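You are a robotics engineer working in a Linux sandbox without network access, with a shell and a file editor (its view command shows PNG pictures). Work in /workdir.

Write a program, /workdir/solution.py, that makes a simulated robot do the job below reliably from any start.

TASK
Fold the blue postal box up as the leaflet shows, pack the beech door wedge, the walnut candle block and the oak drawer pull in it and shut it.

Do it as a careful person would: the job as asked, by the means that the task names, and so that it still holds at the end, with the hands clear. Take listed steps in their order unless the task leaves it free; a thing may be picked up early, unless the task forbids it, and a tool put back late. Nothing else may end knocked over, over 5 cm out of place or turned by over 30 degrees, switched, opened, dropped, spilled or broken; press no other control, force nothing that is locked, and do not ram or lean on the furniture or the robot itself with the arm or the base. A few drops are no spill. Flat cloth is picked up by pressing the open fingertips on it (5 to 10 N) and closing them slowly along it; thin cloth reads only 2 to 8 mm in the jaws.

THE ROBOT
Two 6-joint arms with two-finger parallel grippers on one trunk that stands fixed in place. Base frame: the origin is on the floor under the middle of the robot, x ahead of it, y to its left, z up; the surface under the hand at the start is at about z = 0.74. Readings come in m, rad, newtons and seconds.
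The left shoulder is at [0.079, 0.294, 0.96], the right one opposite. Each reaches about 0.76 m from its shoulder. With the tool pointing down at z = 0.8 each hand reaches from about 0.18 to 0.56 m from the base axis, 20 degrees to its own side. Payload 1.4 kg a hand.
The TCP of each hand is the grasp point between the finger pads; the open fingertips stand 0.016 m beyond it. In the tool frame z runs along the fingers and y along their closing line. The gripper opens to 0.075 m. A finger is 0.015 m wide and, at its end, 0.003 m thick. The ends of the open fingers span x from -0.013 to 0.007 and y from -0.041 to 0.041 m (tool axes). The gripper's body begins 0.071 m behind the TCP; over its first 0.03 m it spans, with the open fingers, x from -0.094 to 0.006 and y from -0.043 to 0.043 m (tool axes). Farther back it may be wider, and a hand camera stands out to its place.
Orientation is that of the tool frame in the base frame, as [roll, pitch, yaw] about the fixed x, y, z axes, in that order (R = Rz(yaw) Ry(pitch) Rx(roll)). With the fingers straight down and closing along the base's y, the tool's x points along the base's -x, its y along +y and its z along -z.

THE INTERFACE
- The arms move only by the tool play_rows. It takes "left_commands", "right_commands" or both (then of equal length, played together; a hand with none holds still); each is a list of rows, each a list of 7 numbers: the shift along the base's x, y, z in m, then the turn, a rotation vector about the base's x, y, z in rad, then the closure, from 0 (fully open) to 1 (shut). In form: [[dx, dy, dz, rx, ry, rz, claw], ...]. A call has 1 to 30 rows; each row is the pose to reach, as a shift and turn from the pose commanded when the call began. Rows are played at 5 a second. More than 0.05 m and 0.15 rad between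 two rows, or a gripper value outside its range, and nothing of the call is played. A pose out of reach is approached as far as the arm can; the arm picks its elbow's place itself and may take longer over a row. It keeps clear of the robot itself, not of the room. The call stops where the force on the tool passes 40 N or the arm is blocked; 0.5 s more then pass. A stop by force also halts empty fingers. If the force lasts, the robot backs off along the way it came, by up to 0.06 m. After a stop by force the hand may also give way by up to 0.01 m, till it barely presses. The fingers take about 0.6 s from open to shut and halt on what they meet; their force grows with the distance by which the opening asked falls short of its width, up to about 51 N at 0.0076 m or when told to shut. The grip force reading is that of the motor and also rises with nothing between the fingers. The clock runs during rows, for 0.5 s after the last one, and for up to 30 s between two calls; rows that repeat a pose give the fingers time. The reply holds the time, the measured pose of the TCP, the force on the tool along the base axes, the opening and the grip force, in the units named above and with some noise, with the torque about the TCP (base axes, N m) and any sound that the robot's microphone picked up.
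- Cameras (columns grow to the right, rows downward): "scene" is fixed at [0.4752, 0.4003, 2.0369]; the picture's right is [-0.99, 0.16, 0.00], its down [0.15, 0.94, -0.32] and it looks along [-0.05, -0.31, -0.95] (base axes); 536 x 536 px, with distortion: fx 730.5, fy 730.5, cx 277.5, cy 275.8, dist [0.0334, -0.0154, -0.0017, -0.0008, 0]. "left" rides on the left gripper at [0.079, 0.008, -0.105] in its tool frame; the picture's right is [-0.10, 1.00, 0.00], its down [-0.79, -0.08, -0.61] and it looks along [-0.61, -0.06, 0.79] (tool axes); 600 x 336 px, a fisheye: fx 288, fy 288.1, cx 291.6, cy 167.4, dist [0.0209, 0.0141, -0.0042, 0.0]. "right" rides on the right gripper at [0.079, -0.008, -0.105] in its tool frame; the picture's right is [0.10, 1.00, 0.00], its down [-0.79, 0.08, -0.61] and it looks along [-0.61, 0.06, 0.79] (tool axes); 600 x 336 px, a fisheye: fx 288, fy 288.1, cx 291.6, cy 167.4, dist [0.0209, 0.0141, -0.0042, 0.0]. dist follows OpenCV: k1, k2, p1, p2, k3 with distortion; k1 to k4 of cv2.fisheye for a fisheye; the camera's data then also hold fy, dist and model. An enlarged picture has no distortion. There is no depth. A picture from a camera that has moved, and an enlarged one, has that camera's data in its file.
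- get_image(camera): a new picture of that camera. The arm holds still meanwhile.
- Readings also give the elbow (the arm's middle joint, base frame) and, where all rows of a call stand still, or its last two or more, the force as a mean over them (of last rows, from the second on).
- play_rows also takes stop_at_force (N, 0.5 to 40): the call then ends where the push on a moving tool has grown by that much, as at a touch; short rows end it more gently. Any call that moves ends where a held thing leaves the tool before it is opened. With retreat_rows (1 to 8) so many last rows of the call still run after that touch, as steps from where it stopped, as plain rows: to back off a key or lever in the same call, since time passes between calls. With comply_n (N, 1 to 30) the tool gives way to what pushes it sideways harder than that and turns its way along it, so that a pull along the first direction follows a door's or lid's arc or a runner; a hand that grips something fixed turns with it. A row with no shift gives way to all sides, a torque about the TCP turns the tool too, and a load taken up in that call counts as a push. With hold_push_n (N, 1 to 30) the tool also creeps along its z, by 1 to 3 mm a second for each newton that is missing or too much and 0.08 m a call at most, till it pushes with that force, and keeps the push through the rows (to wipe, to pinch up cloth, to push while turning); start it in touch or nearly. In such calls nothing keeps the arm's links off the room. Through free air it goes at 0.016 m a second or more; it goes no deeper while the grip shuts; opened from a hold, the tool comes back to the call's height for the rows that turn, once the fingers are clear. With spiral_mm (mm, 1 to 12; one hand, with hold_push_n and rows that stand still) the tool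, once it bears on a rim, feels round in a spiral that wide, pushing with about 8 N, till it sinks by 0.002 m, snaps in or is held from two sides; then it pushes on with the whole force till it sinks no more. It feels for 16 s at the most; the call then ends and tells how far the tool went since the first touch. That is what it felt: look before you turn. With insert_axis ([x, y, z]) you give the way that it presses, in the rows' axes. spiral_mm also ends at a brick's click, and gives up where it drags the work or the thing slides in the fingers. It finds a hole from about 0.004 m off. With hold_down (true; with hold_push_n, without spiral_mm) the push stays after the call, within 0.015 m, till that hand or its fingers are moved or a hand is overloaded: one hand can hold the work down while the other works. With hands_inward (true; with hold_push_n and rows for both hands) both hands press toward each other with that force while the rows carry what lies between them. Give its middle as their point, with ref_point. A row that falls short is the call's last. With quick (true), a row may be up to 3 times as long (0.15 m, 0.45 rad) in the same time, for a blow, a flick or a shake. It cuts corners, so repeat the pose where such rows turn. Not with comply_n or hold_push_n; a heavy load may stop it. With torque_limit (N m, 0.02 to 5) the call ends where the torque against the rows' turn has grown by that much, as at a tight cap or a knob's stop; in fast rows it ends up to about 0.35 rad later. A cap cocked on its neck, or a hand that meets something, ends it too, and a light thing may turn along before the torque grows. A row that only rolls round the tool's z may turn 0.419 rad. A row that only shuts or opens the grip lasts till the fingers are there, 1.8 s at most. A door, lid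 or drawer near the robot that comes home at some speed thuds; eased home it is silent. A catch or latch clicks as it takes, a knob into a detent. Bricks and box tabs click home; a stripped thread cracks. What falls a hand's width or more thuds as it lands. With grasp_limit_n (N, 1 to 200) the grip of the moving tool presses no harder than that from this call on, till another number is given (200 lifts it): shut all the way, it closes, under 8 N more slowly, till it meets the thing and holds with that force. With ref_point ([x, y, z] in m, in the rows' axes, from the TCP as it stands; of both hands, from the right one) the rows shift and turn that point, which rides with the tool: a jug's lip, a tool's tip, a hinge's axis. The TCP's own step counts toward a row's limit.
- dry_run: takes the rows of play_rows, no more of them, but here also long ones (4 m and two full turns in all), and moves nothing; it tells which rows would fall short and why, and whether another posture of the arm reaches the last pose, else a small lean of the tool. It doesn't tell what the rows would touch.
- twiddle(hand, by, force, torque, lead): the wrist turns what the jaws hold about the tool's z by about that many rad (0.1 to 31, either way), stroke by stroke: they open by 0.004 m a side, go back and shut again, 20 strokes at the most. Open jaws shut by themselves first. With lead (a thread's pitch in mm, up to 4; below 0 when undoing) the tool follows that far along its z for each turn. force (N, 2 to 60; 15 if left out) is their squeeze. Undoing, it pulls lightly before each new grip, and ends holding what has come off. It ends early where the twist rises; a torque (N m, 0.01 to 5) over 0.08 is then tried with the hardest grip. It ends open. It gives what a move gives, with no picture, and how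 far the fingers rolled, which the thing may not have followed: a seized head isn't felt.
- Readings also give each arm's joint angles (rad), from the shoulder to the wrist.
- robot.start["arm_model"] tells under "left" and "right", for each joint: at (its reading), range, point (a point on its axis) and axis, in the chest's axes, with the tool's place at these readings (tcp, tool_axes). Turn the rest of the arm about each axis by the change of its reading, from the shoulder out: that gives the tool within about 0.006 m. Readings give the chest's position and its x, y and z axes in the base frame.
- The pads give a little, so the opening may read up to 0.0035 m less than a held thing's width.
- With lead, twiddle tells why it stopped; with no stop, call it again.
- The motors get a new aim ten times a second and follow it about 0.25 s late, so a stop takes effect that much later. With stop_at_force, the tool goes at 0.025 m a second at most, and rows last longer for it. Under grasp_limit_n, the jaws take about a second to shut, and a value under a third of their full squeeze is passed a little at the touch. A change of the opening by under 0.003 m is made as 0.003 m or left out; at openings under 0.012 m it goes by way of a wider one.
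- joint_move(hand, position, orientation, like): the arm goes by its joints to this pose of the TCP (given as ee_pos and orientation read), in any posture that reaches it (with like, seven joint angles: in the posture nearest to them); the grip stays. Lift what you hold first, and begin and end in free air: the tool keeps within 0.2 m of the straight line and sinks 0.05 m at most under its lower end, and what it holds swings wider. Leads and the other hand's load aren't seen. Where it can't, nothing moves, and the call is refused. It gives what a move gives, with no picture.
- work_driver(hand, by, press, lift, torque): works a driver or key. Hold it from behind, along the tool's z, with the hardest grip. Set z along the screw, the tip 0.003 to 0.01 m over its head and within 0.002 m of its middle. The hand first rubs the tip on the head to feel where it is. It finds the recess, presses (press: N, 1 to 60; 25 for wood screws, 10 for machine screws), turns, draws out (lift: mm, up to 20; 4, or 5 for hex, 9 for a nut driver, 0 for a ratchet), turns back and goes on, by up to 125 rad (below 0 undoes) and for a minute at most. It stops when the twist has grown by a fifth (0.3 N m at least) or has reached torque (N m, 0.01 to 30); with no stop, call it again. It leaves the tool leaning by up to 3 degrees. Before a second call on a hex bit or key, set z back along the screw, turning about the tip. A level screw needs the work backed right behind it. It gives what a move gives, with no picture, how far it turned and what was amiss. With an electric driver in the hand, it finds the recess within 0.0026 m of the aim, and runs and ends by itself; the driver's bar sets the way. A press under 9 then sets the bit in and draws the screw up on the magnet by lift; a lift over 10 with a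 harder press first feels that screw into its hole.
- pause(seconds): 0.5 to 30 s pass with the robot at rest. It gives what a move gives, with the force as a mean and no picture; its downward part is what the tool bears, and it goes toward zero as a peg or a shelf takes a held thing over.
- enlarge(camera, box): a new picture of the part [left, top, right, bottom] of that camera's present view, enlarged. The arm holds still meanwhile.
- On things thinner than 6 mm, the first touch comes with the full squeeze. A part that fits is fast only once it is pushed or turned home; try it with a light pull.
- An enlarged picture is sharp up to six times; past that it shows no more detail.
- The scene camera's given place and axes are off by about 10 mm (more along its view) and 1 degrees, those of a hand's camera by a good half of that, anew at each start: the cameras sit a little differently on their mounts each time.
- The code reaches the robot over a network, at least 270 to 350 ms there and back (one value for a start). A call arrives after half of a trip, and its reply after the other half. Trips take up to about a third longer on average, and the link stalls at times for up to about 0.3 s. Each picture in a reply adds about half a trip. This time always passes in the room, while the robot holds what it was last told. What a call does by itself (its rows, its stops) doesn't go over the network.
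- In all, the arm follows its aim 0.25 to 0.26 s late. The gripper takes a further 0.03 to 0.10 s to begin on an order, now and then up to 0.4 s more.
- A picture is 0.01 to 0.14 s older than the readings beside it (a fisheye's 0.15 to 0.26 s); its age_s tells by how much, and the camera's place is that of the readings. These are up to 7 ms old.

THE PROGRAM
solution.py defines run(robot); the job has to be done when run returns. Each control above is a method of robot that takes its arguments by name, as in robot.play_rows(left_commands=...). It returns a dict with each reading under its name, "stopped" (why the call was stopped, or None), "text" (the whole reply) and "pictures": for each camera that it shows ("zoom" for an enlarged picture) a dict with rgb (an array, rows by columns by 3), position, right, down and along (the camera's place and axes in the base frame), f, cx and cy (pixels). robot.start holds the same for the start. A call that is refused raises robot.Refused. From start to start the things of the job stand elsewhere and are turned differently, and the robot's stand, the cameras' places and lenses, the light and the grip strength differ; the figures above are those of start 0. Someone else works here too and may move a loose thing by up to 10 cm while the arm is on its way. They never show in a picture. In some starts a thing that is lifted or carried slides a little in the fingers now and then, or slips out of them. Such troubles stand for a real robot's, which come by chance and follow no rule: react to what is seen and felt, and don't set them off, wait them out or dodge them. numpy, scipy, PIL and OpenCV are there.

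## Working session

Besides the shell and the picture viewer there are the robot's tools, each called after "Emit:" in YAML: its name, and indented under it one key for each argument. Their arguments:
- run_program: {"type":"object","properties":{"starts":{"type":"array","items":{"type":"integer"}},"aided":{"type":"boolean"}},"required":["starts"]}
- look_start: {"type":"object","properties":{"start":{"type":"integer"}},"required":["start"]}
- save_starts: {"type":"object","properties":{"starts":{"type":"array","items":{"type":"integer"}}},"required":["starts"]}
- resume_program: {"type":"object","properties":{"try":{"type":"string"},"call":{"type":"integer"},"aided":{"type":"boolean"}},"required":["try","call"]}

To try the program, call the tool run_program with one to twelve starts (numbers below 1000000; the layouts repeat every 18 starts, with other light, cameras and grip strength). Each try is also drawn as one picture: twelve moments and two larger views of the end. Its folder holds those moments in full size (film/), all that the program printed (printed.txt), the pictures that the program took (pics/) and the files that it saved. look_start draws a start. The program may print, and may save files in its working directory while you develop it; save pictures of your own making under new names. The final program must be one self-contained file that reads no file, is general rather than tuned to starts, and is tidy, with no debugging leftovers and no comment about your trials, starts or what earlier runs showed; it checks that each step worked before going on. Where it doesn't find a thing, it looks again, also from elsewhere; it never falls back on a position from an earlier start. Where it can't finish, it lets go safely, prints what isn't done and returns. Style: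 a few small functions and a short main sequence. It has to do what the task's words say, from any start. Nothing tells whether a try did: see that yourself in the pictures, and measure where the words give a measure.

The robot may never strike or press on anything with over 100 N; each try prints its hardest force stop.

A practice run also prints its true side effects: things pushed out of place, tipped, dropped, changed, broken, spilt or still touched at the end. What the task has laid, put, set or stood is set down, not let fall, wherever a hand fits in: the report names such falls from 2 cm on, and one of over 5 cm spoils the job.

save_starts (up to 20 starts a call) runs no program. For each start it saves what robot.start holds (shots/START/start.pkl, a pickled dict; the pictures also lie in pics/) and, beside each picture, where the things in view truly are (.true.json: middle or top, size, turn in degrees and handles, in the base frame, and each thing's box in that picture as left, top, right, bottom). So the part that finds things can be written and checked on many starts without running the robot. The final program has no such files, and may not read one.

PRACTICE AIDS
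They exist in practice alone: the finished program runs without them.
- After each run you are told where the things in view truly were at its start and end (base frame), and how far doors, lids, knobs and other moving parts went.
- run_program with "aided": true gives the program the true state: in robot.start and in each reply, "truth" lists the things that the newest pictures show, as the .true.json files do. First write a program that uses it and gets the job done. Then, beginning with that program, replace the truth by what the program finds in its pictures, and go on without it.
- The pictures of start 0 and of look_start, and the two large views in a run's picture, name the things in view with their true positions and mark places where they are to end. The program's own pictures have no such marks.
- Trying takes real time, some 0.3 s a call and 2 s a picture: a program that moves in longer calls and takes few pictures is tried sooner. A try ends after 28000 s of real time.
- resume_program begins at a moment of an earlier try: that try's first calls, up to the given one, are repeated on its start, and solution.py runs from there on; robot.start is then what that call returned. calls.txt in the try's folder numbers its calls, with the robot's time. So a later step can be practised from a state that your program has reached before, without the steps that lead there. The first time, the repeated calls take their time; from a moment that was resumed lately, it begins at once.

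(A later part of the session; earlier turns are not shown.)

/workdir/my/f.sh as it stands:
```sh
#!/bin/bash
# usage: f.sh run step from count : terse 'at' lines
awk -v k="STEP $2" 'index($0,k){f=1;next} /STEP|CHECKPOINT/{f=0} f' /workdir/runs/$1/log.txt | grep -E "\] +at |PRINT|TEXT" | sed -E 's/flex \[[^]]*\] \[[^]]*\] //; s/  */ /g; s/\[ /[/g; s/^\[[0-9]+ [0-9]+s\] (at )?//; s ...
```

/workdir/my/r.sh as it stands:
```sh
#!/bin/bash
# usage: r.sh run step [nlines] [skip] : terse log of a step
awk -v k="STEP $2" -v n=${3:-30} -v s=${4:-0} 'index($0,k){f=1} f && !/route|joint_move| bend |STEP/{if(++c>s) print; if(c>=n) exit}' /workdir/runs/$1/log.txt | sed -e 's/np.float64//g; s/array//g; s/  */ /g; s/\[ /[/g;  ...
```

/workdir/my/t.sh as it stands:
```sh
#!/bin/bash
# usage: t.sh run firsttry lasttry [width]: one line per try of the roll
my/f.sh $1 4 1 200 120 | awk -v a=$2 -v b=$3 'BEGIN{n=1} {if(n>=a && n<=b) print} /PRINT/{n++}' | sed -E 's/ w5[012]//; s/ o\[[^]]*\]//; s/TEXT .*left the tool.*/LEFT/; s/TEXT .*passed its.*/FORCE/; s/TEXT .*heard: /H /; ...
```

```bash
cd /workdir && my/t.sh 070_start20 2 3 700; awk '/STEP 4/{f=1} f' runs/070_start20/log.txt | grep -E "LOOK|look|plan" | head -12 | cut -c1-150; echo; my/r.sh 070_start19 3 16 0 150
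```

```text
-55,62 F0 w45|-62,62 F-2 w39|-70,54 F10 w30 f46 r53 i66 s88 e85 s88 e86|-70,52 F13 w27 f47 r55 i68 s90 e87 s90 e88|-70,51 F13 w27 f46|-58,73 F-4 w21 f48 r52 i64 s83 e90 s84 e89|-64,71 F-2 w21|-74,54 F4 w38 f46 s84 e87|-87,42 F5 f27 r55 i67 s85 e78|-95,27 F3 w29 f18 r70 i86 s82 e93 e93|-94,7 F5 w29 f0 r83 i98 e91|-74,30 F-4 w0 f17 r52 i65 s81 s83|-87,3 F8 w0 f5|-77,92 F-3 w70 f14 r41 i53 e92|
-74,91 F-2 w45|-68,60 F1 w49|-68,55 F1 w40|-69,49 F2 w30|-72,39 F2 w26|-73,36 F0 w26|-51,88 F-3 w22|-65,75 F-2 w22|-73,56 F3 w38|-89,38 F2 f13|-74,7 F3 w29 f14|-70,32 F-4 w0|-85,3 F7 w0 f7|-77,93 F-5 w70 f14 i52|

[235 561s] plan ['front'] 0.011 left p[   0. -212.   89.] cam -0 lean 15 to -0 HOLD p[  0. 110.   3.] cam -0 lean 12 to 90
[238 566s] look share 0.66 0.1s moved 0 err -0.5 0.6 -0.1  | 
[270 622s] look share 0.56 2.5s moved 3 err -2.0 -0.8 -0.1 inner:-15 frontE+:+3 frontE-:+6 | 
[273 628s] look share 0.61 0.1s moved 0 err -1.9 -0.7 -0.2 inner:-15 frontE+:+3 frontE-:+6 | side-=84
[279 640s] look share 0.78 1.2s moved 1 err -1.0 -0.0 -0.1  | 
[279 640s] plan ['front'] 0.007 left p[   0. -155.  113.] cam -0 lean 15 to -0 HOLD p[  0. 110.   3.] cam -0 lean 12 to 90
[282 646s] LOOK share 0.62 0.1s moved 1 err -0.9 1.0 -0.1 inner:-18 frontE+:+3 frontE-:+8 | 
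[311 695s] LOOK share 0.55 2.1s moved 3 err -2.9 -0.8 -0.1 front:+12 inner:-11 | 
[314 700s] look share 0.56 0.1s moved 2 err -1.6 -1.0 0.2  | 
[320 713s] look share 0.82 1.4s moved 2 err -1.6 0.2 -0.2  | 
[320 713s] plan ['front'] 0.015 left p[   0. -165.  122.] cam -0 lean 15 to -0 HOLD p[  0. 110.   3.] cam 0 lean 12 to 90
[323 719s] LOOK share 0.62 0.1s moved 1 err -1.9 0.0 -0.1 front:+31 rim:-22 inner:-34 | 

[197] plan ['front'] 0.014 left p[0. -175. 53.] cam 1 lean 16 to -18
[200] look 0.55 0.1s moved 2 err 1.6 0.2 0.3 side+:+3 fE+:+3 | 
[202] at [6 -175 2] off [6 0 -1] F [2 -1 9] w40 
[203] at [7 -164 2] off [7 4 -1] F [7 -10 3] w41 
[204] at [-1 -109 80] off [-1 26 4] F [1 -1 -4] w40 front=1 rim=-1 inner=-1
[205] at [2 -172 44] off [2 3 1] F [-1 2 3] w40 
[207] look 0.49 0.8s moved 1 err 0.9 -0.5 0.3 side+:+3 fE+:+4 | 
[208] at [6 -173 2] off [6 2 -1] F [-1 1 9] w40 
[209] at [7 -163 2] off [7 5 -1] F [8 -11 4] w41 
[210] at [-1 -107 79] off [-1 28 2] F [0 0 -5] w40 
[211] at [1 -172 43] off [1 4 0] F [-1 2 2] w40 
[213] look 0.49 0.8s moved 0 err 0.9 -0.4 0.3 side+:+3 fE+:+4 | 
[214] at [6 -174 2] off [6 1 -1] F [2 1 8] w40 
[215] at [6 -163 2] off [6 5 -1] F [7 -13 5] w41 inner=0
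[216] at [-2 -108 81] off [-2 27 4] F [1 -2 -4] w40 inner=-1
[217] at [0 -172 44] off [0 3 1] F [0 1 3] w40 
```

```bash
cd /workdir && my/r.sh 070_start31 10 40 0 170; cat src/m_lid.py
```

```text
[546] plan ['back'] -1 
[546] SLIDE from [0.339 -0.086 -145.054] to [0.4 0.03 178.97]
[548] plan ['floor'] 0.019 left p[87. -40. 84.] cam -90 lean 0 to -180
[551] look 0.78 0.1s moved 1 err 1.4 0.2 0.1 | 
[558] look 0.80 0.1s moved 4 err 1.3 1.6 0.0 bE-:+3 | back=37 box=(394, 29, 179)
[558] slid [3.604 1.634 0.103]
[558] plan ['back'] 0.018 right p[0. 289. 109.] cam 0 lean 31 to 90
[561] look 0.80 0.1s moved 0 err 1.1 1.2 0.0 | 
[563] at [-2 183 165] off [-2 -5 4] F [0 2 -3] w0 rim=80.5 inner=98.6 lid=2
[564] at [2 77 190] off [2 -5 1] F [8 4 -2] w0 lid=6
[565] at [2 53 147] off [2 1 -2] F [-2 2 3] w28 back=91 lid=22
[566] at [1 61 94] off [1 -2 5] F [0 0 6] w73 lid=40
[567] at [0 61 92] off [0 -5 13] F [0 1 7] w73 
[568] at [1 57 89] off [1 -10 30] F [1 3 12] w73 lid=41 bE-=93
[569] at [2 55 86] off [2 -12 47] F [1 8 18] w73 bE+=94 bE-=94
[571] at [-1 -127 72] off [-1 0 0] F [0 -1 -4] w0 inner=98.5 bE+=99 wing-=75 bE-=99 box=(397, 44, 180)
[572] at [0 -113 68] off [0 -7 -1] F [7 -4 1] w0 lid=40 flap=51 box=(400, 77, -180)
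[572] at [-11 33 61] off [-11 -19 43] F [7 10 14] w73 
[573] at [0 -103 65] off [0 -14 -4] F [6 -10 0] w0 lid=37 flap=68 box=(401, 78, 180)
[573] at [-11 34 63] off [-11 -18 47] F [5 12 17] w73 
[574] at [-1 -90 65] off [-1 -13 -4] F [6 -11 1] w0 rim=80.6 lid=31 flap=85 box=(402, 79, 180)
[574] at [-11 35 64] off [-11 -17 52] F [4 13 18] w73 
[575] at [-2 -80 65] off [-2 -12 -5] F [6 -10 -1] w0 lid=28 flap=97 box=(402, 81, 180)
[575] at [-12 35 65] off [-12 -16 57] F [6 15 20] w73 
[576] at [-3 -75 65] off [-3 -9 -4] F [5 -10 -1] w0 lid=25 flap=105 box=(403, 85, 180)
[576] at [-12 33 65] off [-12 -19 62] F [4 14 21] w73 
[577] at [2 -52 70] off [-4 14 5] F [-8 1 -2] w0 back=62 lid=20 bE+=92 wing-=76 bE-=92 box=(401, 128, 178)
[577] at [-13 39 21] off [-13 -13 29] F [1 6 15] w72 
[578] at [-10 -51 71] off [-4 15 6] F [8 -1 1] w0 
[578] at [-13 39 20] off [-13 -13 35] F [4 7 20] w72 
[579] at [4 -53 70] off [-2 14 5] F [-8 1 -2] w0 
[579] at [-13 39 19] off [-13 -12 37] F [5 8 24] w72 
[580] at [-5 -52 71] off [-5 15 5] F [7 0 1] w0 back=61
[580] at [-13 40 19] off [-13 -12 37] F [3 8 27] w72 
[581] at [-2 -129 102] off [-2 2 0] F [-1 1 -3] w0 
[582] at [-13 60 16] off [-13 7 -21] F [-5 -6 1] w72 back=52 lid=19 box=(401, 132, 178)
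[585] PRINT the box isn't to be seen
[592] LOOK 0.27 0.1s moved 227 err 79.5 231.2 53.3 | back=49? lid=20? flap=59? box=(401, 133, 178)
[592] plan ['back'] -0.038 right p[30. 95. 46.] cam -8 lean 34 to 63
[592] SLIDE from [0.317 -0.095 -128.602] to [0.4 0.03 -176.605]


# ---------------------------------------------------------------- the back wall and the lid

SHUT = {"back": rad(88), "lid": rad(93), "flap": rad(86), "wing+": rad(92), "wing-": rad(92)}


def lid_height(box):
    """How far the lid's end stands over the table."""
    return box.crease("flap")[2, 3]


class Closer:
    """The hand that takes the lid over, leaning back; places are those of its front finger, from the back wall's crease."""

    def __init__(self, yaw, pitch, along):
        self.R, self.along, self.cost = leaning(yaw, 0, rad(31)) @ about(1, pitch), along, abs(pitch) / 150 + abs(along) / 30

    def stroke(self, box, points, widths=0, pushes=(0, 0, 0)):
        return stroke(box.crease("back"), self.R, np.array(points) + self.along * Y + corner_drop(self.R) * Z, widths, pushes, 0.07, -X)

    def lifting(self, box, angles, width, back=0, pull=0):
        """The jaws stand astride the flap and take the lid's end up."""
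        angles, back = np.broadcast_arrays(np.atleast_1d(angles), back)
        R = about(1, -0.6 * angles) @ self.R
        points = arc(0.204, angles, self.along) - R[:, :, 2] * (0.018 + back[:, None])
        return stroke(box.crease("back"), R, points, width, arc(pull, angles + 0.6), 0.08)

    def entering(self, box):
        """Comes down over the flap's edge, and goes on along the flap."""
        R = about(1, -0.6 * box.angles["back"]) @ self.R
        edge = apply(inv(box.crease("back")) @ box.crease("flap"), arc(depth("flap"), box.angles["flap"], self.along))
        return chain(stroke(box.crease("back"), R, edge - np.outer([0.028, 0], R[:, 2]), 0.036), self.lifting(box, box.angles["back"], 0.036))

    def freeing(self, box):
        return self.lifting(box, rad(32), 0.036, [0, 0, 0, 0.045])

    def raising(self, box):
        """From under the lid's end to the back wall, which it pushes upright."""
        low = np.clip(1e3 * lid_height(box) - 16, 30, 70)
        points = np.array([[235, 0, low + 5], [200, 0, low], [175, 0, low + 15], [150, 0, 110], [95, 0, 150], [45, 0, 150],
                           [20, 0, 100], [3, 0, 45], [3, 0, 45]]) / 1e3
        return self.stroke(box, points, 0, np.outer([0, 0, 1, 1, 1, 1.5, 2.5, 4, 4], -X))

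    def leaving(self, box):
        return self.stroke(box, np.array([[30, 0, 70], [80, 0, 120], [150, 0, 140], [175, 0, 165]]) / 1e3)

    def pushing(self, box, angles, offset=0):
        """Behind the lid, with the back wall and the lid together bent so far."""
        angles = np.atleast_1d(angles)
        r = np.interp(angles, rad([45, 75, 100, 135, 145, 180]), [0.158, 0.138, 0.135, 0.074, 0.061, 0.058])
        points = arc(0.051, np.minimum(angles, np.pi / 2)) + arc(r, angles) + arc(0.004, angles - np.pi / 2)
        return self.stroke(box, points - np.outer(np.interp(angles, rad([45, 75]), [0.018, 0]), Z) + offset,
                           np.interp(angles, rad([100, 135]), [0, 0.073]), arc(np.interp(angles, rad([110, 135]), [1.5, 0]), angles + np.pi / 2))

    def on_lid(self, box, x, z, pushes=(0, 0, 0)):
        """The front finger is on the lid, and the other one behind the back wall."""
        return self.stroke(box, [x, 0, z], 0.073, pushes)


CLOSERS = [Closer(*how) for how in product((np.pi / 2, -np.pi / 2), rad([0, 15, -15, 30, -30]), (0, 0.03, -0.03))]


def back_task(box):
    holds = presses([[u, v, CARD] for v in (0.02, -0.01) for u in (0, 0.025, -0.025)])
    return Task([Work([c.entering(box), c.lifting(box, rad([35, 68]), 0.02), c.freeing(box),
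                       c.raising(box), c.leaving(box)], holds, -HOLD * Z, c.cost, c) for c in CLOSERS], family("back"), [{"back": a} for a in rad([30, 60, 90])], 0.003)


def break_back(bench, arm, closer):
    """Takes the lid's end up by the flap, so that it stays off the table."""
    box, start = bench.box, bench.box.angles["back"]
    bench.do(arm, closer.entering(box), hold=HOLD)
    bench.expect("back", rad(24), rad(-2), rad(50))
    bench.hands.grip(arm, 0)
    bench.do(arm, closer.lifting(box, np.linspace(start, rad(68), 8)[1:], 0, pull=2), hold=HOLD)
    bench.hands.wait(3)
    bench.do(arm, closer.lifting(box, rad([60, 50, 40, 32]), 0), hold=HOLD)
    bench.do(arm, closer.freeing(box), hold=HOLD)
    bench.look(arm)


def raise_back(bench):
    """Pushes the back wall upright, and lets it come back to where it rests."""
    if bench.box.angles["back"] < rad(15) and bench.box.angles["flap"] < rad(30):
        nip_up(bench, bench.plan(nip_task(bench.box, "flap")))
    plan = bench.plan(back_task(bench.box))
    arm, closer = plan.arm, plan.work.how
    bench.begin(plan)
    if bench.box.angles["back"] < rad(15):
        break_back(bench, arm, closer)
    if lid_height(bench.box) > 0.05:
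        bench.do(arm, closer.raising(bench.box), hold=HOLD)
        bench.expect("back", rad(40), rad(10), rad(60))
        bench.hands.wait(2)
        bench.do(arm, closer.leaving(bench.box), hold=HOLD)
    bench.end(plan)
    if bench.box.angles["back"] < rad(28):
        raise Failed("the back wall doesn't stay up")


class Tucker:
    """The hand that leans out over the front wall; places are those of its upper finger, from that wall's crease."""

    def __init__(self, R, along):
        self.leant, self.steep, self.along = R, about(1, rad(22) - np.arctan2(-R[0, 2], -R[2, 2])) @ R, along

    def stroke(self, box, x, z, width=0, push=0, aside=0, steep=True):
        R = self.steep if steep else self.leant
        return stroke(box.crease("front"), R, np.array([x, self.along + aside, z]) + corner_drop(R) * Z, width, -push * X, 0.08, -X)

    def holding(self, box):
        """The jaws' ends stand astride the wall's top corner."""
        return self.stroke(box, -0.006, 0.0535, 0.01, steep=False)

    def leaving(self, box):
        return chain(*(self.stroke(box, x, z, 0.02, steep=False) for x, z in ((-0.003, 0.064), (0.03, 0.07))), self.stroke(box, 0.045, 0.07))

    def retreating(self, box):
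        return chain(self.stroke(box, 0.005, 0.075), self.stroke(box, 0.05, 0.1))


def shut_task(box):
    tuckers = [Tucker(leaning(yaw, 0, lean) @ about(1, pitch), along) for along, lean, pitch, yaw
               in product((0, 0.025, -0.025), rad([42, 35]), rad([0, 15, -15, 30, -30]), rad([90, -90]))]
    holds = np.array([tucker.holding(box).poses[0] for tucker in tuckers])
    later = np.array([chain(tucker.leaving(box), tucker.retreating(box)).poses for tucker in tuckers])
    return Task([Work([c.pushing(box, box.angles["back"] + box.angles["lid"], [0.04, 0, 0]), c.pushing(box, rad([75, 100, 120, 135, 156, 180]))],
                      holds, -HOLD * Z, c.cost, c, later) for c in CLOSERS],
                family("back"), [{"back": a, "lid": b} for a, b in rad([[60, 0], [90, 0], [90, 22], [90, 45]])], 0.003)


def lower_lid(bench, arm, closer):
    """Takes the lid over till the flap hangs just before the front wall; gives how much higher the hand has to aim."""
    box, offset = bench.box, np.zeros(3)
    for angles in np.array_split(np.linspace(box.angles["back"] + box.angles["lid"], rad(135), 10), 4):
        bench.do(arm, closer.pushing(box, angles), hold=HOLD)
    for point in np.array([[-47, 0, 96], [-48, 0, 86], [-52, 0, 83]]) / 1e3:
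        bench.do(arm, closer.on_lid(box, *(point + offset)[::2]), hold=HOLD)
        offset += 0.7 * (point - bench.place(arm, "back", -1)) * [1, 0, 1]
    return offset[2]


def tuck_flap(bench, arm, closer, tucker, offset):
    """One hand pushes the flap in behind the front wall, then the other one presses the lid down; tells whether it gave way."""
    box, other = bench.box, bench.hands.other(arm)
    for x, push in ((0.024, 0), (0.008, 2), (-0.005, 3), (-0.013, 3.5), (-0.015, 4)):
        bench.do_both({other: tucker.stroke(box, x, 0.068, 0, push), arm: closer.on_lid(box, -0.061, 0.079 + offset, -X)})
        offset += 0.6 * (0.079 - bench.place(arm, "back", -1)[2])
    for z, press, aside in ((0.073, 1, 0.006), (0.066, 4, -0.006), (0.063, 7, 0.006), (0.063, 10, 0)):
        bench.do_both({other: tucker.stroke(box, -0.015, 0.064, 0, 4, aside), arm: closer.on_lid(box, -0.061, z + offset, -X - press * Z)})
    down = bench.place(arm, "back", -1)[2] < 0.069
    if not down:
        bench.do(arm, closer.on_lid(box, -0.061, 0.085))
    bench.do(other, tucker.retreating(box))
    return down


def shut_lid(bench):
    plan = bench.plan(shut_task(bench.box))
    bench.begin(plan, 0.01)
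    arm, closer, other = plan.arm, plan.work.how, bench.hands.other(plan.arm)
    hold = inv(bench.box.crease("front")) @ plan.hold
    tucker, sprung_open = Tucker(hold[:3, :3], hold[1, 3]), [{"back": a, "lid": b} for a in rad(np.arange(40, 68, 2)) for b in rad(np.arange(30, 64, 2.5))]
    bench.guesses = sprung_open
    offset = lower_lid(bench, arm, closer)
    bench.hands.grip(other, 0.02)
    bench.do(other, tucker.leaving(bench.box))
    for _ in range(3):
        if tuck_flap(bench, arm, closer, tucker, offset):
            bench.do(arm, closer.on_lid(bench.box, -0.059, 0.054, -14 * Z))
            bench.box, bench.guesses = bench.box.folded(SHUT), [SHUT, SHUT | {"flap": rad(26)}]
            bench.look(other)
            if bench.box.angles["flap"] > rad(60):
                break
            bench.do(arm, closer.on_lid(bench.box, -0.061, 0.082))
        bench.do(other, tucker.stroke(bench.box, 0.05, 0.07))
    bench.hands.wait(4)
    bench.do(arm, chain(closer.on_lid(bench.box, -0.055, 0.065), closer.on_lid(bench.box, -0.02, 0.13)))
    bench.guesses = [SHUT] + sprung_open
    bench.look(other)
    if bench.box.angles["back"] + bench.box.angles["lid"] < rad(172):
        raise Failed("the lid doesn't stay shut")
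```

```bash
cd /workdir; wc -l src/*.py; cat b.sh; cat src/k_fold.py
```

```text
   105 src/a_base.py
   149 src/b_arm.py
    61 src/c_cam.py
   112 src/d_box.py
   159 src/dev.py
   318 src/e_see.py
   161 src/f_move.py
    62 src/g_shape.py
   176 src/h_plan.py
   218 src/i_bench.py
   119 src/j_setup.py
   413 src/k_fold.py
   217 src/l_pack.py
   183 src/m_lid.py
    39 src/n_main.py
  2492 total
#!/bin/bash
# usage: b.sh 'python statement(s) for main(robot)' [extra file]
cd /workdir; cat src/[a-z]_*.py src/dev.py $2 > solution.py; printf 'def main(robot):\n    %s\n' "$1" >> solution.py
python3 -c "
import runpy; runpy.run_path('solution.py')" && python3 -m pyflakes solution.py 2>/dev/null | grep -v "redefinition\|imported but" | head


# ---------------------------------------------------------------- side walls, wings and flap

# For each kind of panel: how far it is bent (degrees), for how long (s), and at what angle it must rest at least.
FOLDS = {"side": (150, 12, 77), "ear": (158, 5, 84), "wing": (165, 5, 92), "flap": (100, 0.5, 42)}


def kind(name):
    return name.strip("+-").split()[-1]


def sprung(angle):
    """Where a crease comes to rest that was bent so far."""
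    return 0.57 * (angle - rad(12))


def stays_up(bench, name):
    """Whether a panel rests steeply enough; a little less will do each time that it has been bent again."""
    return bench.box.angles[name] > rad(FOLDS[kind(name)][2] - 3 * max(bench.bends[name] - 1, 0))


def fold_each(bench, names, task_of, fold):
    """Folds panels till they stay up, always the one within the best reach first."""
    for _ in range(3 * len(names)):
        names = [name for name in names if not stays_up(bench, name)]
        if not names:
            return
        tasks = [task_of(bench.box, name) for name in names]
        fold(bench, bench.plan(max(tasks, key=lambda task: bench.plan_at(bench.box.T, task).room)))
    raise Failed("a panel doesn't stay up")


class Nip:
    """The jaws stand across a crease: the inner finger pins the card, the outer one takes the panel up and over."""

    def __init__(self, name, yaw, pitch, along):
        self.name, self.yaw, self.pitch, self.along = name, yaw, pitch, along

    def stroke(self, box, back, rolls, widths, press=0, lift=0, inward=0, height=0, squeeze=0, speed=0.05):
        """The inner finger stands so far back from the crease, and the hand rolls about its tip."""
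        rolls, widths, press, lift, inward, height = np.broadcast_arrays(*map(np.atleast_1d, (rolls, widths, press, lift, inward, height)))
        none = np.zeros(len(rolls))
        R = leaning(self.yaw + none, np.pi + none, rolls) @ about(1, self.pitch)
        points = np.c_[none - back, none + self.along, CARD / 2 + height + corner_drop(R) + 0.002 * np.sin(rolls).clip(0)]
        pushes = np.c_[-inward, none, lift - press, none, -(press + lift) * widths / 2 * np.cos(rolls), none]
        return stroke(box.crease(self.name), R, points, widths, pushes, speed, -X)._replace(widths=widths - squeeze)


def nip_task(box, name):
    middle, aside = (0.225 * box.crease(name)[1, 1], 0.02) if kind(name) == "wing" else (0, 0.04)
    nips = [Nip(name, yaw, pitch, middle + along) for along in (0, aside, -aside) for yaw in rad([90, -90]) for pitch in rad([0, 15, -15])]
    return Task([Work([n.stroke(box, 0.025, 0, JAW, height=0.055), n.stroke(box, 0.025, rad([0, 30, 15]), [0.07, 0.06, 0.02], 28, 4, 4)],
                      None, None, n.pitch ** 2 / 25, n) for n in nips], [name])


def nip_over(bench, arm, nip, back, roll):
    """Shuts the jaws on a raised panel till it is bent as far as its kind needs, and keeps it so."""
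    bend, dwell, _ = FOLDS[kind(nip.name)]
    bend = rad(bend)
    last = max(back * np.cos(roll) + depth(nip.name) * np.cos(bend - roll) + 0.0015, back * np.sin(bend) / np.sin(bend - roll))
    widths = np.linspace(arm.width, min(last, arm.width), 5)[1:]
    rolls = np.interp(widths, [back, back + 0.02], [roll, roll if roll > 0.5 else roll / 2])
    bench.do(arm, nip.stroke(bench.box, back, rolls, widths, 25, inward=3, speed=0.02), grasp_limit_n=15)
    bench.hands.wait(dwell)
    bench.box.angles[nip.name] = sprung(bend)
    bench.bends[nip.name] += 1


def nip_once(bench, arm, nip, dig):
    """Bends a panel a stage further: first by friction at its edge, then from below. The outer finger presses down with dig."""
    box, r, rest = bench.box, depth(nip.name), bench.box.angles[nip.name]
    flat, tilt = rest < rad(4), rad(-2.5)
    back = min(JAW - r * np.cos(rest) - 0.005, r + 0.004)
    log("NIP", nip.name, round(np.degrees(rest)), 12, 2, "dig", dig, "toward %.2f" % ((box.T @ box.crease(nip.name))[:2, 0] @ unit((arm.tip()[:3, 3] - arm.foot)[:2])), "far %.2f" % np.linalg.norm((arm.tip()[:3, 3] - arm.foot)[:2]), "pitch %.0f" % np.degrees(nip.pitch))
    edge, roll, least = back + r * np.cos(rest), np.arctan2(0.013, back), rest - rad(6)
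    bench.expect(nip.name, 2 * rest + rad(8), least, rad(112))
    bench.do(arm, chain(nip.stroke(box, back, tilt, JAW, height=[0.012, 0.005]),
                        nip.stroke(box, back, tilt, [JAW, edge, edge, edge], [3, 6, 14, 21], [-1, -3, -dig, -dig]),
                        nip.stroke(box, back, tilt, edge, 25, -dig * flat, np.linspace(0, 2, 4), squeeze=0.008)),
             grasp_limit_n=12 if flat else 10)
    if rest < rad(45):
        back = np.clip(arm.width + 0.001 - r * np.cos(rest), back - 0.008, back)
        rolls = np.linspace(0, 5.8 * r if flat else rad(30), 4)
        widths = back * np.cos(rolls) + r * np.cos(np.arcsin(np.minimum(np.sin(rest) + back / r * np.sin(rolls), 0.8)))
        bench.do(arm, nip.stroke(box, back, rolls, widths, 28, [2, 5, 4, 4], 2, squeeze=0.011, speed=0.03))
        roll = rolls[-1]
        if flat and arm.width > widths[-1] - 0.0065:        # the edge didn't slip, which is easier felt than seen
            least = rad(6)
    if rest > rad(32):
        nip_over(bench, arm, nip, back, roll)
    widths = np.minimum(arm.width + np.array([0.005, 0.03, JAW, JAW]), JAW)
    bench.do(arm, chain(nip.stroke(box, back, roll * np.array([1, 1, 0.5, 0]), widths, [24, 15, 10, 2]),
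                        nip.stroke(box, back, 0, JAW, height=[0.004, 0.025])))
    bench.look(arm)
    bench.box.angles[nip.name] = max(bench.box.angles[nip.name], least)


def nip_up(bench, plan):
    """Raises a panel with one hand, till it stays up."""
    arm, nip = plan.arm, plan.work.how
    bench.begin(plan)
    rests = [-1, -1, -1, bench.box.angles[nip.name]]
    while rests[-1] > rests[-4] + rad(3) and not stays_up(bench, nip.name):
        nip_once(bench, arm, nip, 6 if rests[-1] < rad(4) and len(rests) % 2 else 3)
        rests.append(bench.box.angles[nip.name])
    bench.hands.line(arm, [raised(arm.tip(arm.goal), 0.045)], grasp_limit_n=200)
    if not stays_up(bench, nip.name):
        raise Failed("a panel doesn't come up")


# ---------------------------------------------------------------- the ears

class Ear:
    """The jaws stand astride an ear and turn with it about its crease, from the angle first to the angle last."""

    def __init__(self, name, flip, lean, first, last):
        self.name, self.flip, self.lean, self.first, self.last = name, flip, lean, first, last
        self.cost = 0.012 * (last < rad(140)) + 0.016 * (rad(FOLDS["ear"][0]) - last) + 0.005 * np.linalg.norm(lean) + 0.008 * first

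    def stroke(self, box, angles, width, height=0.032, slack=0):
        """With slack, the jaws allow for the side wall's leaning out."""
        side = "side" + self.name[-1]
        frame = box.folded({side: np.pi / 2}).crease(self.name)
        out = arc(1, angles) @ frame[:3, :3].T
        yaw = azimuth(arc(self.flip, np.maximum(angles, self.first)) @ frame[:3, :3].T)
        width = width + 0.03 * np.sin(self.first - np.array(angles)).clip(0)
        points = frame[:3, 3] * [1, 1, 0] + (0.039 + 0.005 * self.flip) * out + np.multiply.outer(height + 0 * yaw, Z)
        points += np.multiply.outer(slack * 0.045 * np.cos(box.angles[side]), PANELS[side][2])
        return Stroke(pose(upright(yaw) @ about(1, -(heading(yaw) @ self.lean)), points), width + 0 * yaw, wrench(0 * points), 0.07)

    def entering(self, box, above):
        return self.stroke(box, [box.angles[self.name]] * 2, 0.044, np.array([above, 0.032]), np.array([1, 0.7]))


def ear_task(box, name):
    side, end = 1 if name[-1] == "+" else -1, 1 if name[0] == "b" else -1
    holds = presses([[u, v, CARD] for u, v in ((-0.03 * side, -0.04 * end), (0, -0.11 * end), (0.05, -0.17), (-0.05, -0.17),
                                               (0.06, 0.18), (-0.06, 0.18), (0.06, 0.27), (-0.06, 0.27))])
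    start, until = box.angles[name], rad(FOLDS["ear"][0])
    ears = [Ear(name, flip, lean, first, last) for last in (until, rad(144), rad(110)) if last > min(1.75 * start + 0.3, until - 0.01)
            for first in (0, rad(45)) for flip in (1, -1) for lean in (0 * X, 0.3 * X, -0.3 * X, 0.3 * Y, -0.3 * Y)
            if last < until or lean[1] * end <= 0]      # leant over the crease, a finger would push the side wall out
    return Task([Work([ear.entering(box, 0.075), ear.stroke(box, np.linspace(start, ear.last, 7), 0.004),
                       ear.stroke(box, sprung(ear.last), 0.02, 0.075)], holds, -10 * Z, ear.cost, ear) for ear in ears],
                [name], [{name: angle} for angle in rad([45, 90, 135])])


def fold_ear(bench, plan):
    arm, ear = plan.arm, plan.work.how
    bench.begin(plan)
    box, start, rest = bench.box, bench.box.angles[ear.name], sprung(ear.last)
    bench.do(arm, ear.entering(box, 0.05))
    bench.expect(ear.name, rest, start - rad(6), rad(112))
    bench.hands.grip(arm, ear.stroke(box, start, 0.0035).widths[0])
    bench.do(arm, ear.stroke(box, np.linspace(start, ear.last, 12), 0.0035))
    bench.hands.wait(FOLDS["ear"][1] * (4 if rad(140) < ear.last < rad(150) else 1))
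    bench.bends[ear.name] += ear.last > rad(140)
    bench.do(arm, chain(ear.stroke(box, np.linspace(ear.last, rest, 6), np.linspace(0.0035, 0.016, 6)), ear.stroke(box, rest, 0.02, 0.075)))
    bench.end(plan)


# ---------------------------------------------------------------- raising the front wall

def behind_edge(front, bend, sink):
    """Where a fingertip stands behind the front wall's panels, so far under their far edge, in the frame of that wall's crease.

    The inner wall is turned by bend from the front wall."""
    slope = front + bend
    edge = arc(0.0508, front) + arc(0.0069, front + bend / 2) + arc(0.0491, slope) + arc(CARD / 2, slope - np.pi / 2)
    return edge - arc(sink, np.maximum(slope, np.pi / 2))


def bend_of(box):
    return box.angles["rim"] + box.angles["inner"]


def expect_front(bench, likely, most):
    """Tells the next look where the front wall may rest; its top may have been bent, too."""
    bench.box.angles["front"] = likely
    bench.guesses = [{"front": front, "rim": bend} for front in np.arange(0, most, rad(2.2)) for bend in rad(np.arange(0, 41, 4))]


class Pad:
    """The pad of the outer finger at the far edge of the front wall's panels, in the frame of that wall's crease."""
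    r, lift, press, until = 0.1068, 2.6, 11, rad(70)

    def __init__(self, R, along):
        self.R, self.along = R, along * Y

    def stroke(self, box, points, pushes=(0, 0, 0), speed=0.06):
        return stroke(box.crease("front"), self.R, points + self.along + corner_drop(self.R) * Z, 0.04, pushes, speed, X)

    def beside(self, *heights):
        return (self.r + 0.007) * X + np.outer(np.array(heights) - CARD / 2, Z)

    def lifting(self, box):
        """Lands beside the flat panels, presses on their edge and takes it up by friction."""
        up = rad([2, 10, 25, 45])
        pushes = arc(-self.press * np.array([1, 1, 0.7, 0.4]), 0.9 * up) + arc(self.lift * np.array([0.3, 0.8, 1, 1]), 0.9 * up + np.pi / 2)
        return [self.stroke(box, self.beside(0.015, 0.004, 0, 0), np.outer([0, 0, -3, -4], Z), 0.05),
                self.stroke(box, self.beside(0, 0, 0) - 0.007 * X, [[-4, 0, -3], [-8, 0, -3], [-self.press, 0, -2]], 0.02),
                self.stroke(box, arc(self.r - 0.003, up) - CARD / 2 * Z, pushes, 0.04), self.stroke(box, self.beside(0.04))]

    def entering(self, box):
        """Gets under the raised edge."""
        return [self.stroke(box, self.beside(0.03, 0.003, 0.001), speed=0.06),
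                self.stroke(box, self.beside(0.001, 0.001) - 0.007 * X, np.outer([-2, -self.lift - 1], X), 0.03)]

    def behind(self, box, fronts):
        """Where the pad's end is with the wall pushed to these angles, and its top giving way a little."""
        return behind_edge(fronts, bend_of(box) + rad(16), np.interp(fronts, rad([0, 30]), [0.007, 0.011]))

    def bending(self, box, fronts, offset=0):
        chords = fronts + bend_of(box) / 2 + rad(8)
        inward, onward = np.interp(chords, rad([10, 30, 55, 75]), [1.3, 1, 0.4, 0]), np.interp(chords, rad([35, 80]), [1.1, 0.7])
        return self.stroke(box, self.behind(box, fronts) + offset, self.lift * (arc(-inward, chords) + arc(onward, chords + np.pi / 2)))

    def leaving(self, box):
        back = self.behind(box, np.linspace(self.until - rad(10), rad(17), 5))
        return self.stroke(box, np.vstack([back, back[-1] * X + (self.r + 0.025) * Z]), speed=0.08)


def front_task(box):
    frame, works = box.crease("front"), []
    for along in (0, 0.018, -0.018):
        holds = presses(apply(frame, [[-back, along + aside, CARD / 2] for back in (0.085, 0.11) for aside in (0, 0.018, -0.018)]))
        for yaw in (np.pi / 2, -np.pi / 2):
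            for pitch in rad([0, 15, -15]):
                pad = Pad(leaning(yaw, 0, rad(5)) @ about(1, pitch), along)
                strokes = [pad.stroke(box, pad.beside(0.05)), pad.lifting(box)[2], pad.bending(box, rad([50, 70])), pad.leaving(box)]
                works.append(Work(strokes, holds, 0.6 * pad.press * frame[:3, 0] - 20 * Z, abs(pitch) / 140, pad))
    return Task(works, family("front"), [{"front": angle} for angle in rad([45, 60, 80])])


def break_front(bench, arm, pad):
    """Breaks the front wall's crease, so that a fingertip fits under the far edge."""
    for _ in range(5):
        if bench.box.angles["front"] + bend_of(bench.box) / 2 > rad(7):
            return
        expect_front(bench, rad(10), rad(24))
        for s in pad.lifting(bench.box):
            bench.do(arm, s, hold=20)
        bench.look(arm)
    raise Failed("the front wall doesn't come up")


def raise_front(bench):
    """Bends the front wall up till it stays well off the table."""
    if bench.box.angles["front"] > rad(22):
        return
    plan = bench.plan(front_task(bench.box))
    arm, pad = plan.arm, plan.work.how
    bench.begin(plan)
    break_front(bench, arm, pad)
    box, offset = bench.box, np.zeros(3)
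    fronts = np.linspace(box.angles["front"] - rad(6), pad.until, 5)
    expect_front(bench, sprung(pad.until), rad(46))
    for s in pad.entering(box):
        bench.do(arm, s, hold=HOLD)
    for step in np.c_[fronts[:-1], fronts[1:]]:
        bench.do(arm, pad.bending(box, step, offset), hold=HOLD)
        offset += 0.5 * (pad.behind(box, step)[1] - bench.place(arm, "front", 1)) * [1, 0, 1]
    bench.do(arm, pad.leaving(bench.box), hold=10)
    bench.end(plan)
    if bench.box.angles["front"] < rad(22):
        raise Failed("the front wall doesn't stay up")


# ---------------------------------------------------------------- rolling the inner wall over the ears

ROLLED = {name: rad(angle) for name, angle in (("front", 90), ("rim", 81), ("inner", 98), ("side+", 89), ("side-", 89),
                                               ("front ear+", 90), ("front ear-", 90))}
OFFSETS = np.array([[-0.018, 0, -0.028], [0.025, 0, 0.015]])       # how far a hand that lags may be aimed off its way


class Roller:
    """The inner finger raises the front wall and rolls its top over the ears, while the outer one backs the wall."""

    def __init__(self, R, anew):
        self.R, self.lean = R, rad(26) * anew       # anew: the top is bent over from an earlier try

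    def stroke(self, box, points, widths, pushes=(0, 0, 0), speed=0.06, side=0 * X, lean=0.0):
        return stroke(box.crease("front"), about(1, lean) @ self.R, np.array(points) + corner_drop(self.R) * Z, widths, pushes, speed, side)

    def on_top(self, bends, front=np.pi / 2):
        """Where the inner finger is with the inner wall turned so far from the front wall."""
        sink = np.interp(bends, rad([115, 145]), [0.014, 0.012])
        return behind_edge(front, bends, sink) + np.outer(np.interp(bends, rad([60, 120]), [0.003, 0]), X)

    def raising(self, box):
        """Comes down behind the wall and pushes it upright; over a bent top, the inner finger has to be lifted after that."""
        angles = np.linspace(box.angles["front"], np.pi / 2, 4)
        if self.lean:
            x = arc(0.0508, angles)[:, 0]
            points = np.c_[np.r_[x[0] + [0.016, 0.016], x[1:] + 0.002, 0.002, 0.002], np.zeros(7), [0.11] + [0.036] * 6]
            return self.stroke(box, points, [JAW] * 6 + [0.046], np.outer([0, 0, 2, 3, 4, 4, 4], -X), side=X, lean=self.lean * (np.arange(7) > 4))
        points = self.on_top(bend_of(box) + 0 * angles, angles)
        start = [[0.017, 0, 0.04], [0.017, 0, 0.002]] + np.maximum(arc(0.054, angles[0]) - points[0], 0) * X
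        return self.stroke(box, np.vstack([points[0] + start, points]), 0.045, np.vstack([0 * X, 0 * X, arc(1.5, angles + np.pi / 2)]), side=-X)

    def rolling(self, box, bend, front, height, offset=0):
        """From the given height of the inner finger on; the outer one closes in only once it is below the wall's top."""
        lean = np.clip((height - 0.036) / 0.04, 0, self.lean)
        point = self.on_top(bend, front)
        push = arc(-np.interp(bend, rad([30, 70]), [7, 5]), bend) - np.interp(bend, rad([0, 50]), [3, 0]) * Z
        width = (0.002 + 0.0508 * np.cos(front) - point[0, 0]) / np.cos(lean) if height - 0.04 * lean < 0.043 else 0.05
        return self.stroke(box, point + offset, width, np.minimum(push, [2, 0, 9]), side=-X, lean=lean)

    def pinching(self, box, heights, press=0):
        return self.stroke(box, np.outer(heights, Z) - 0.0035 * X, 0, -press * Z, 0.03)

    def leaving(self, box):
        return self.stroke(box, np.outer([0.01, 0.015, 0.02, 0.09], Z), [0.03, 0.05, 0.07, 0.07], speed=0.08)

    def pressing(self, box, along, force):
        top = np.array([-0.006, along, 0.054])
        return self.stroke(box, top + np.outer([0.012, 0, 0, 0, 0, 0.012], Z), 0.003, np.outer([0, 2, force, force, 0, 0], -Z))


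def roll_task(box):
    holds = presses([[u, v, CARD] for v in (0.05, 0.11, 0.18, 0.26) for u in (0, 0.02, -0.02)])
    rollers = [Roller(upright(yaw) @ about(1, pitch), bend_of(box) > rad(90)) for yaw in (np.pi / 2, -np.pi / 2) for pitch in rad([0, 15, -15, 30, -30])]
    return Task([Work([roller.raising(box), *(roller.rolling(box, bend, np.pi / 2, 0.04) for bend in rad([90, 160])), roller.leaving(box)],
                      holds, np.array([0, -4.2, -HOLD]), abs(roller.R[2, 0]) / 140, roller) for roller in rollers],
                family("front"), [{"front": a, "rim": b, "inner": b} for a, b in rad([[45, 0], [90, 0], [90, 25], [90, 50]])])


def roll_to(bench, arm, roller, front, until, offset):
    """Bends the top in steps, each from where the finger has got to, with the front wall at a given angle; gives the last stroke."""
    bends = rad(np.arange(181))
    for _ in range(10):
        place = bench.place(arm, "front", -1) * [1, 0, 1]
        bend = bends[np.linalg.norm(roller.on_top(bends, front) - place, axis=1).argmin()]
        log("   BEND", round(np.degrees(front)), round(np.degrees(bend)), "place", np.round(place * 1e3)[::2], "offset", np.round(offset * 1e3)[::2])
        if bend > until:
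            return True
        aim = min(bend + rad(15 if rad(68) < bend < rad(115) else 25), until + rad(12))
        bench.do(arm, roller.rolling(bench.box, aim, front, place[2], offset), hold=HOLD)
        offset += 0.5 * (roller.on_top(aim, front)[0] - bench.place(arm, "front", -1)) * [1, 0, 1]
        offset.clip(*OFFSETS, offset)
    return False


def press_ears(bench, arm, roller, offset):
    """Presses the top flat on the ears with both fingers, then lets it up so that the ears spring back.

    The closing jaws draw the front wall off meanwhile, lest it jam them."""
    for x, z, width, press in ((-15, 60, 40, 6), (-15, 53, 30, 8), (-15, 48, 27, 12), (-15, 48, 27, 12),
                               (-15, 69, 21, 1), (-14, 70, 20, 1), (-12, 58, 38, 4)):
        aim = np.array([x, 0, z]) / 1e3
        bench.do(arm, roller.stroke(bench.box, aim + offset, width / 1e3, [-1, 0, -press]), hold=HOLD)
        offset += (aim - bench.place(arm, "front")) * [0.7, 0, 0.6]
        offset.clip(*OFFSETS, offset)
        log("   PRESS place", np.round(bench.place(arm, "front") * 1e3)[::2], "offset", np.round(offset * 1e3)[::2])


def pinch_upright(bench, arm, roller):
    """Pinches the inner wall upright, and lets it go so gently that its tabs drop into the mouths of their slots."""
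    box, aim, offset = bench.box, np.array([-0.012, 0, 0.012]), np.zeros(3)
    for _ in range(3):
        bench.do(arm, roller.stroke(box, aim + offset, 0.03, -3 * Z), hold=HOLD)
        if bench.place(arm, "front")[2] < aim[2] + 0.005:
            break
        offset += (aim - bench.place(arm, "front")) * Z
    bench.hands.wait(2)
    bench.hands.grip(arm, 0)
    bench.do(arm, roller.pinching(box, offset[2] + np.array([0.012, 0.018, 0.018]), -4), hold=10)
    bench.hands.grip(arm, 0, grasp_limit_n=9)
    bench.do(arm, roller.pinching(box, offset[2] + np.array([0.018, 0.007, 0.007]), 5), hold=10)
    for limit in (6, 4, 2.5, 1):
        bench.hands.grip(arm, 0, grasp_limit_n=limit)
        bench.hands.wait(1)
        log("   LIMIT", limit, "w%.1f" % (arm.width * 1e3), tr())
    bench.hands.grip(arm, 0.016, grasp_limit_n=200)


def doubt_front(bench):
    """Tells the next look that the front wall may be rolled in, or have sprung open."""
    bench.guesses = [ROLLED] + [{"front": f, "rim": b, "inner": b} for f in rad(np.arange(24, 76, 3)) for b in rad(np.arange(0, 61, 4))]


def roll_over(bench, arm, roller):
    """Turns the inner wall down over the ears."""
    box, offset = bench.box, np.zeros(3)
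    bench.do(arm, roller.raising(box), hold=HOLD)
    if not roller.lean and roll_to(bench, arm, roller, np.pi / 2, rad(68), offset):
        press_ears(bench, arm, roller, offset)
    if roll_to(bench, arm, roller, rad(86), rad(142), offset):
        pinch_upright(bench, arm, roller)
    bench.do(arm, roller.leaving(box), hold=10)
    bench.box = box.folded({name: ROLLED[name] for name in ("front", "rim", "inner")})
    doubt_front(bench)
    bench.look(arm)


def roll_front(bench):
    """Rolls the front wall's top over the ears, and presses on it till both tabs have clicked home."""
    plan = bench.plan(roll_task(bench.box))
    arm, roller = plan.arm, plan.work.how
    bench.begin(plan)
    if bench.box.angles["front"] < rad(80):
        roll_over(bench, arm, roller)
        bench.hands.clicks *= bench.box.angles["front"] > rad(80)
    for along, force in ((0, 16), (0.045, 24), (-0.045, 24), (0, 30)):
        if bench.hands.clicks < 2 and bench.box.angles["front"] > rad(80):
            with suppress(Failed):
                bench.do(arm, roller.pressing(bench.box, along, force), hold=10)
    bench.end(plan)
    if bench.hands.clicks < 2 or bench.box.angles["front"] < rad(80):
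        doubt_front(bench)
        raise Failed("the inner wall's tabs don't click home")
    bench.locked = ROLLED
```

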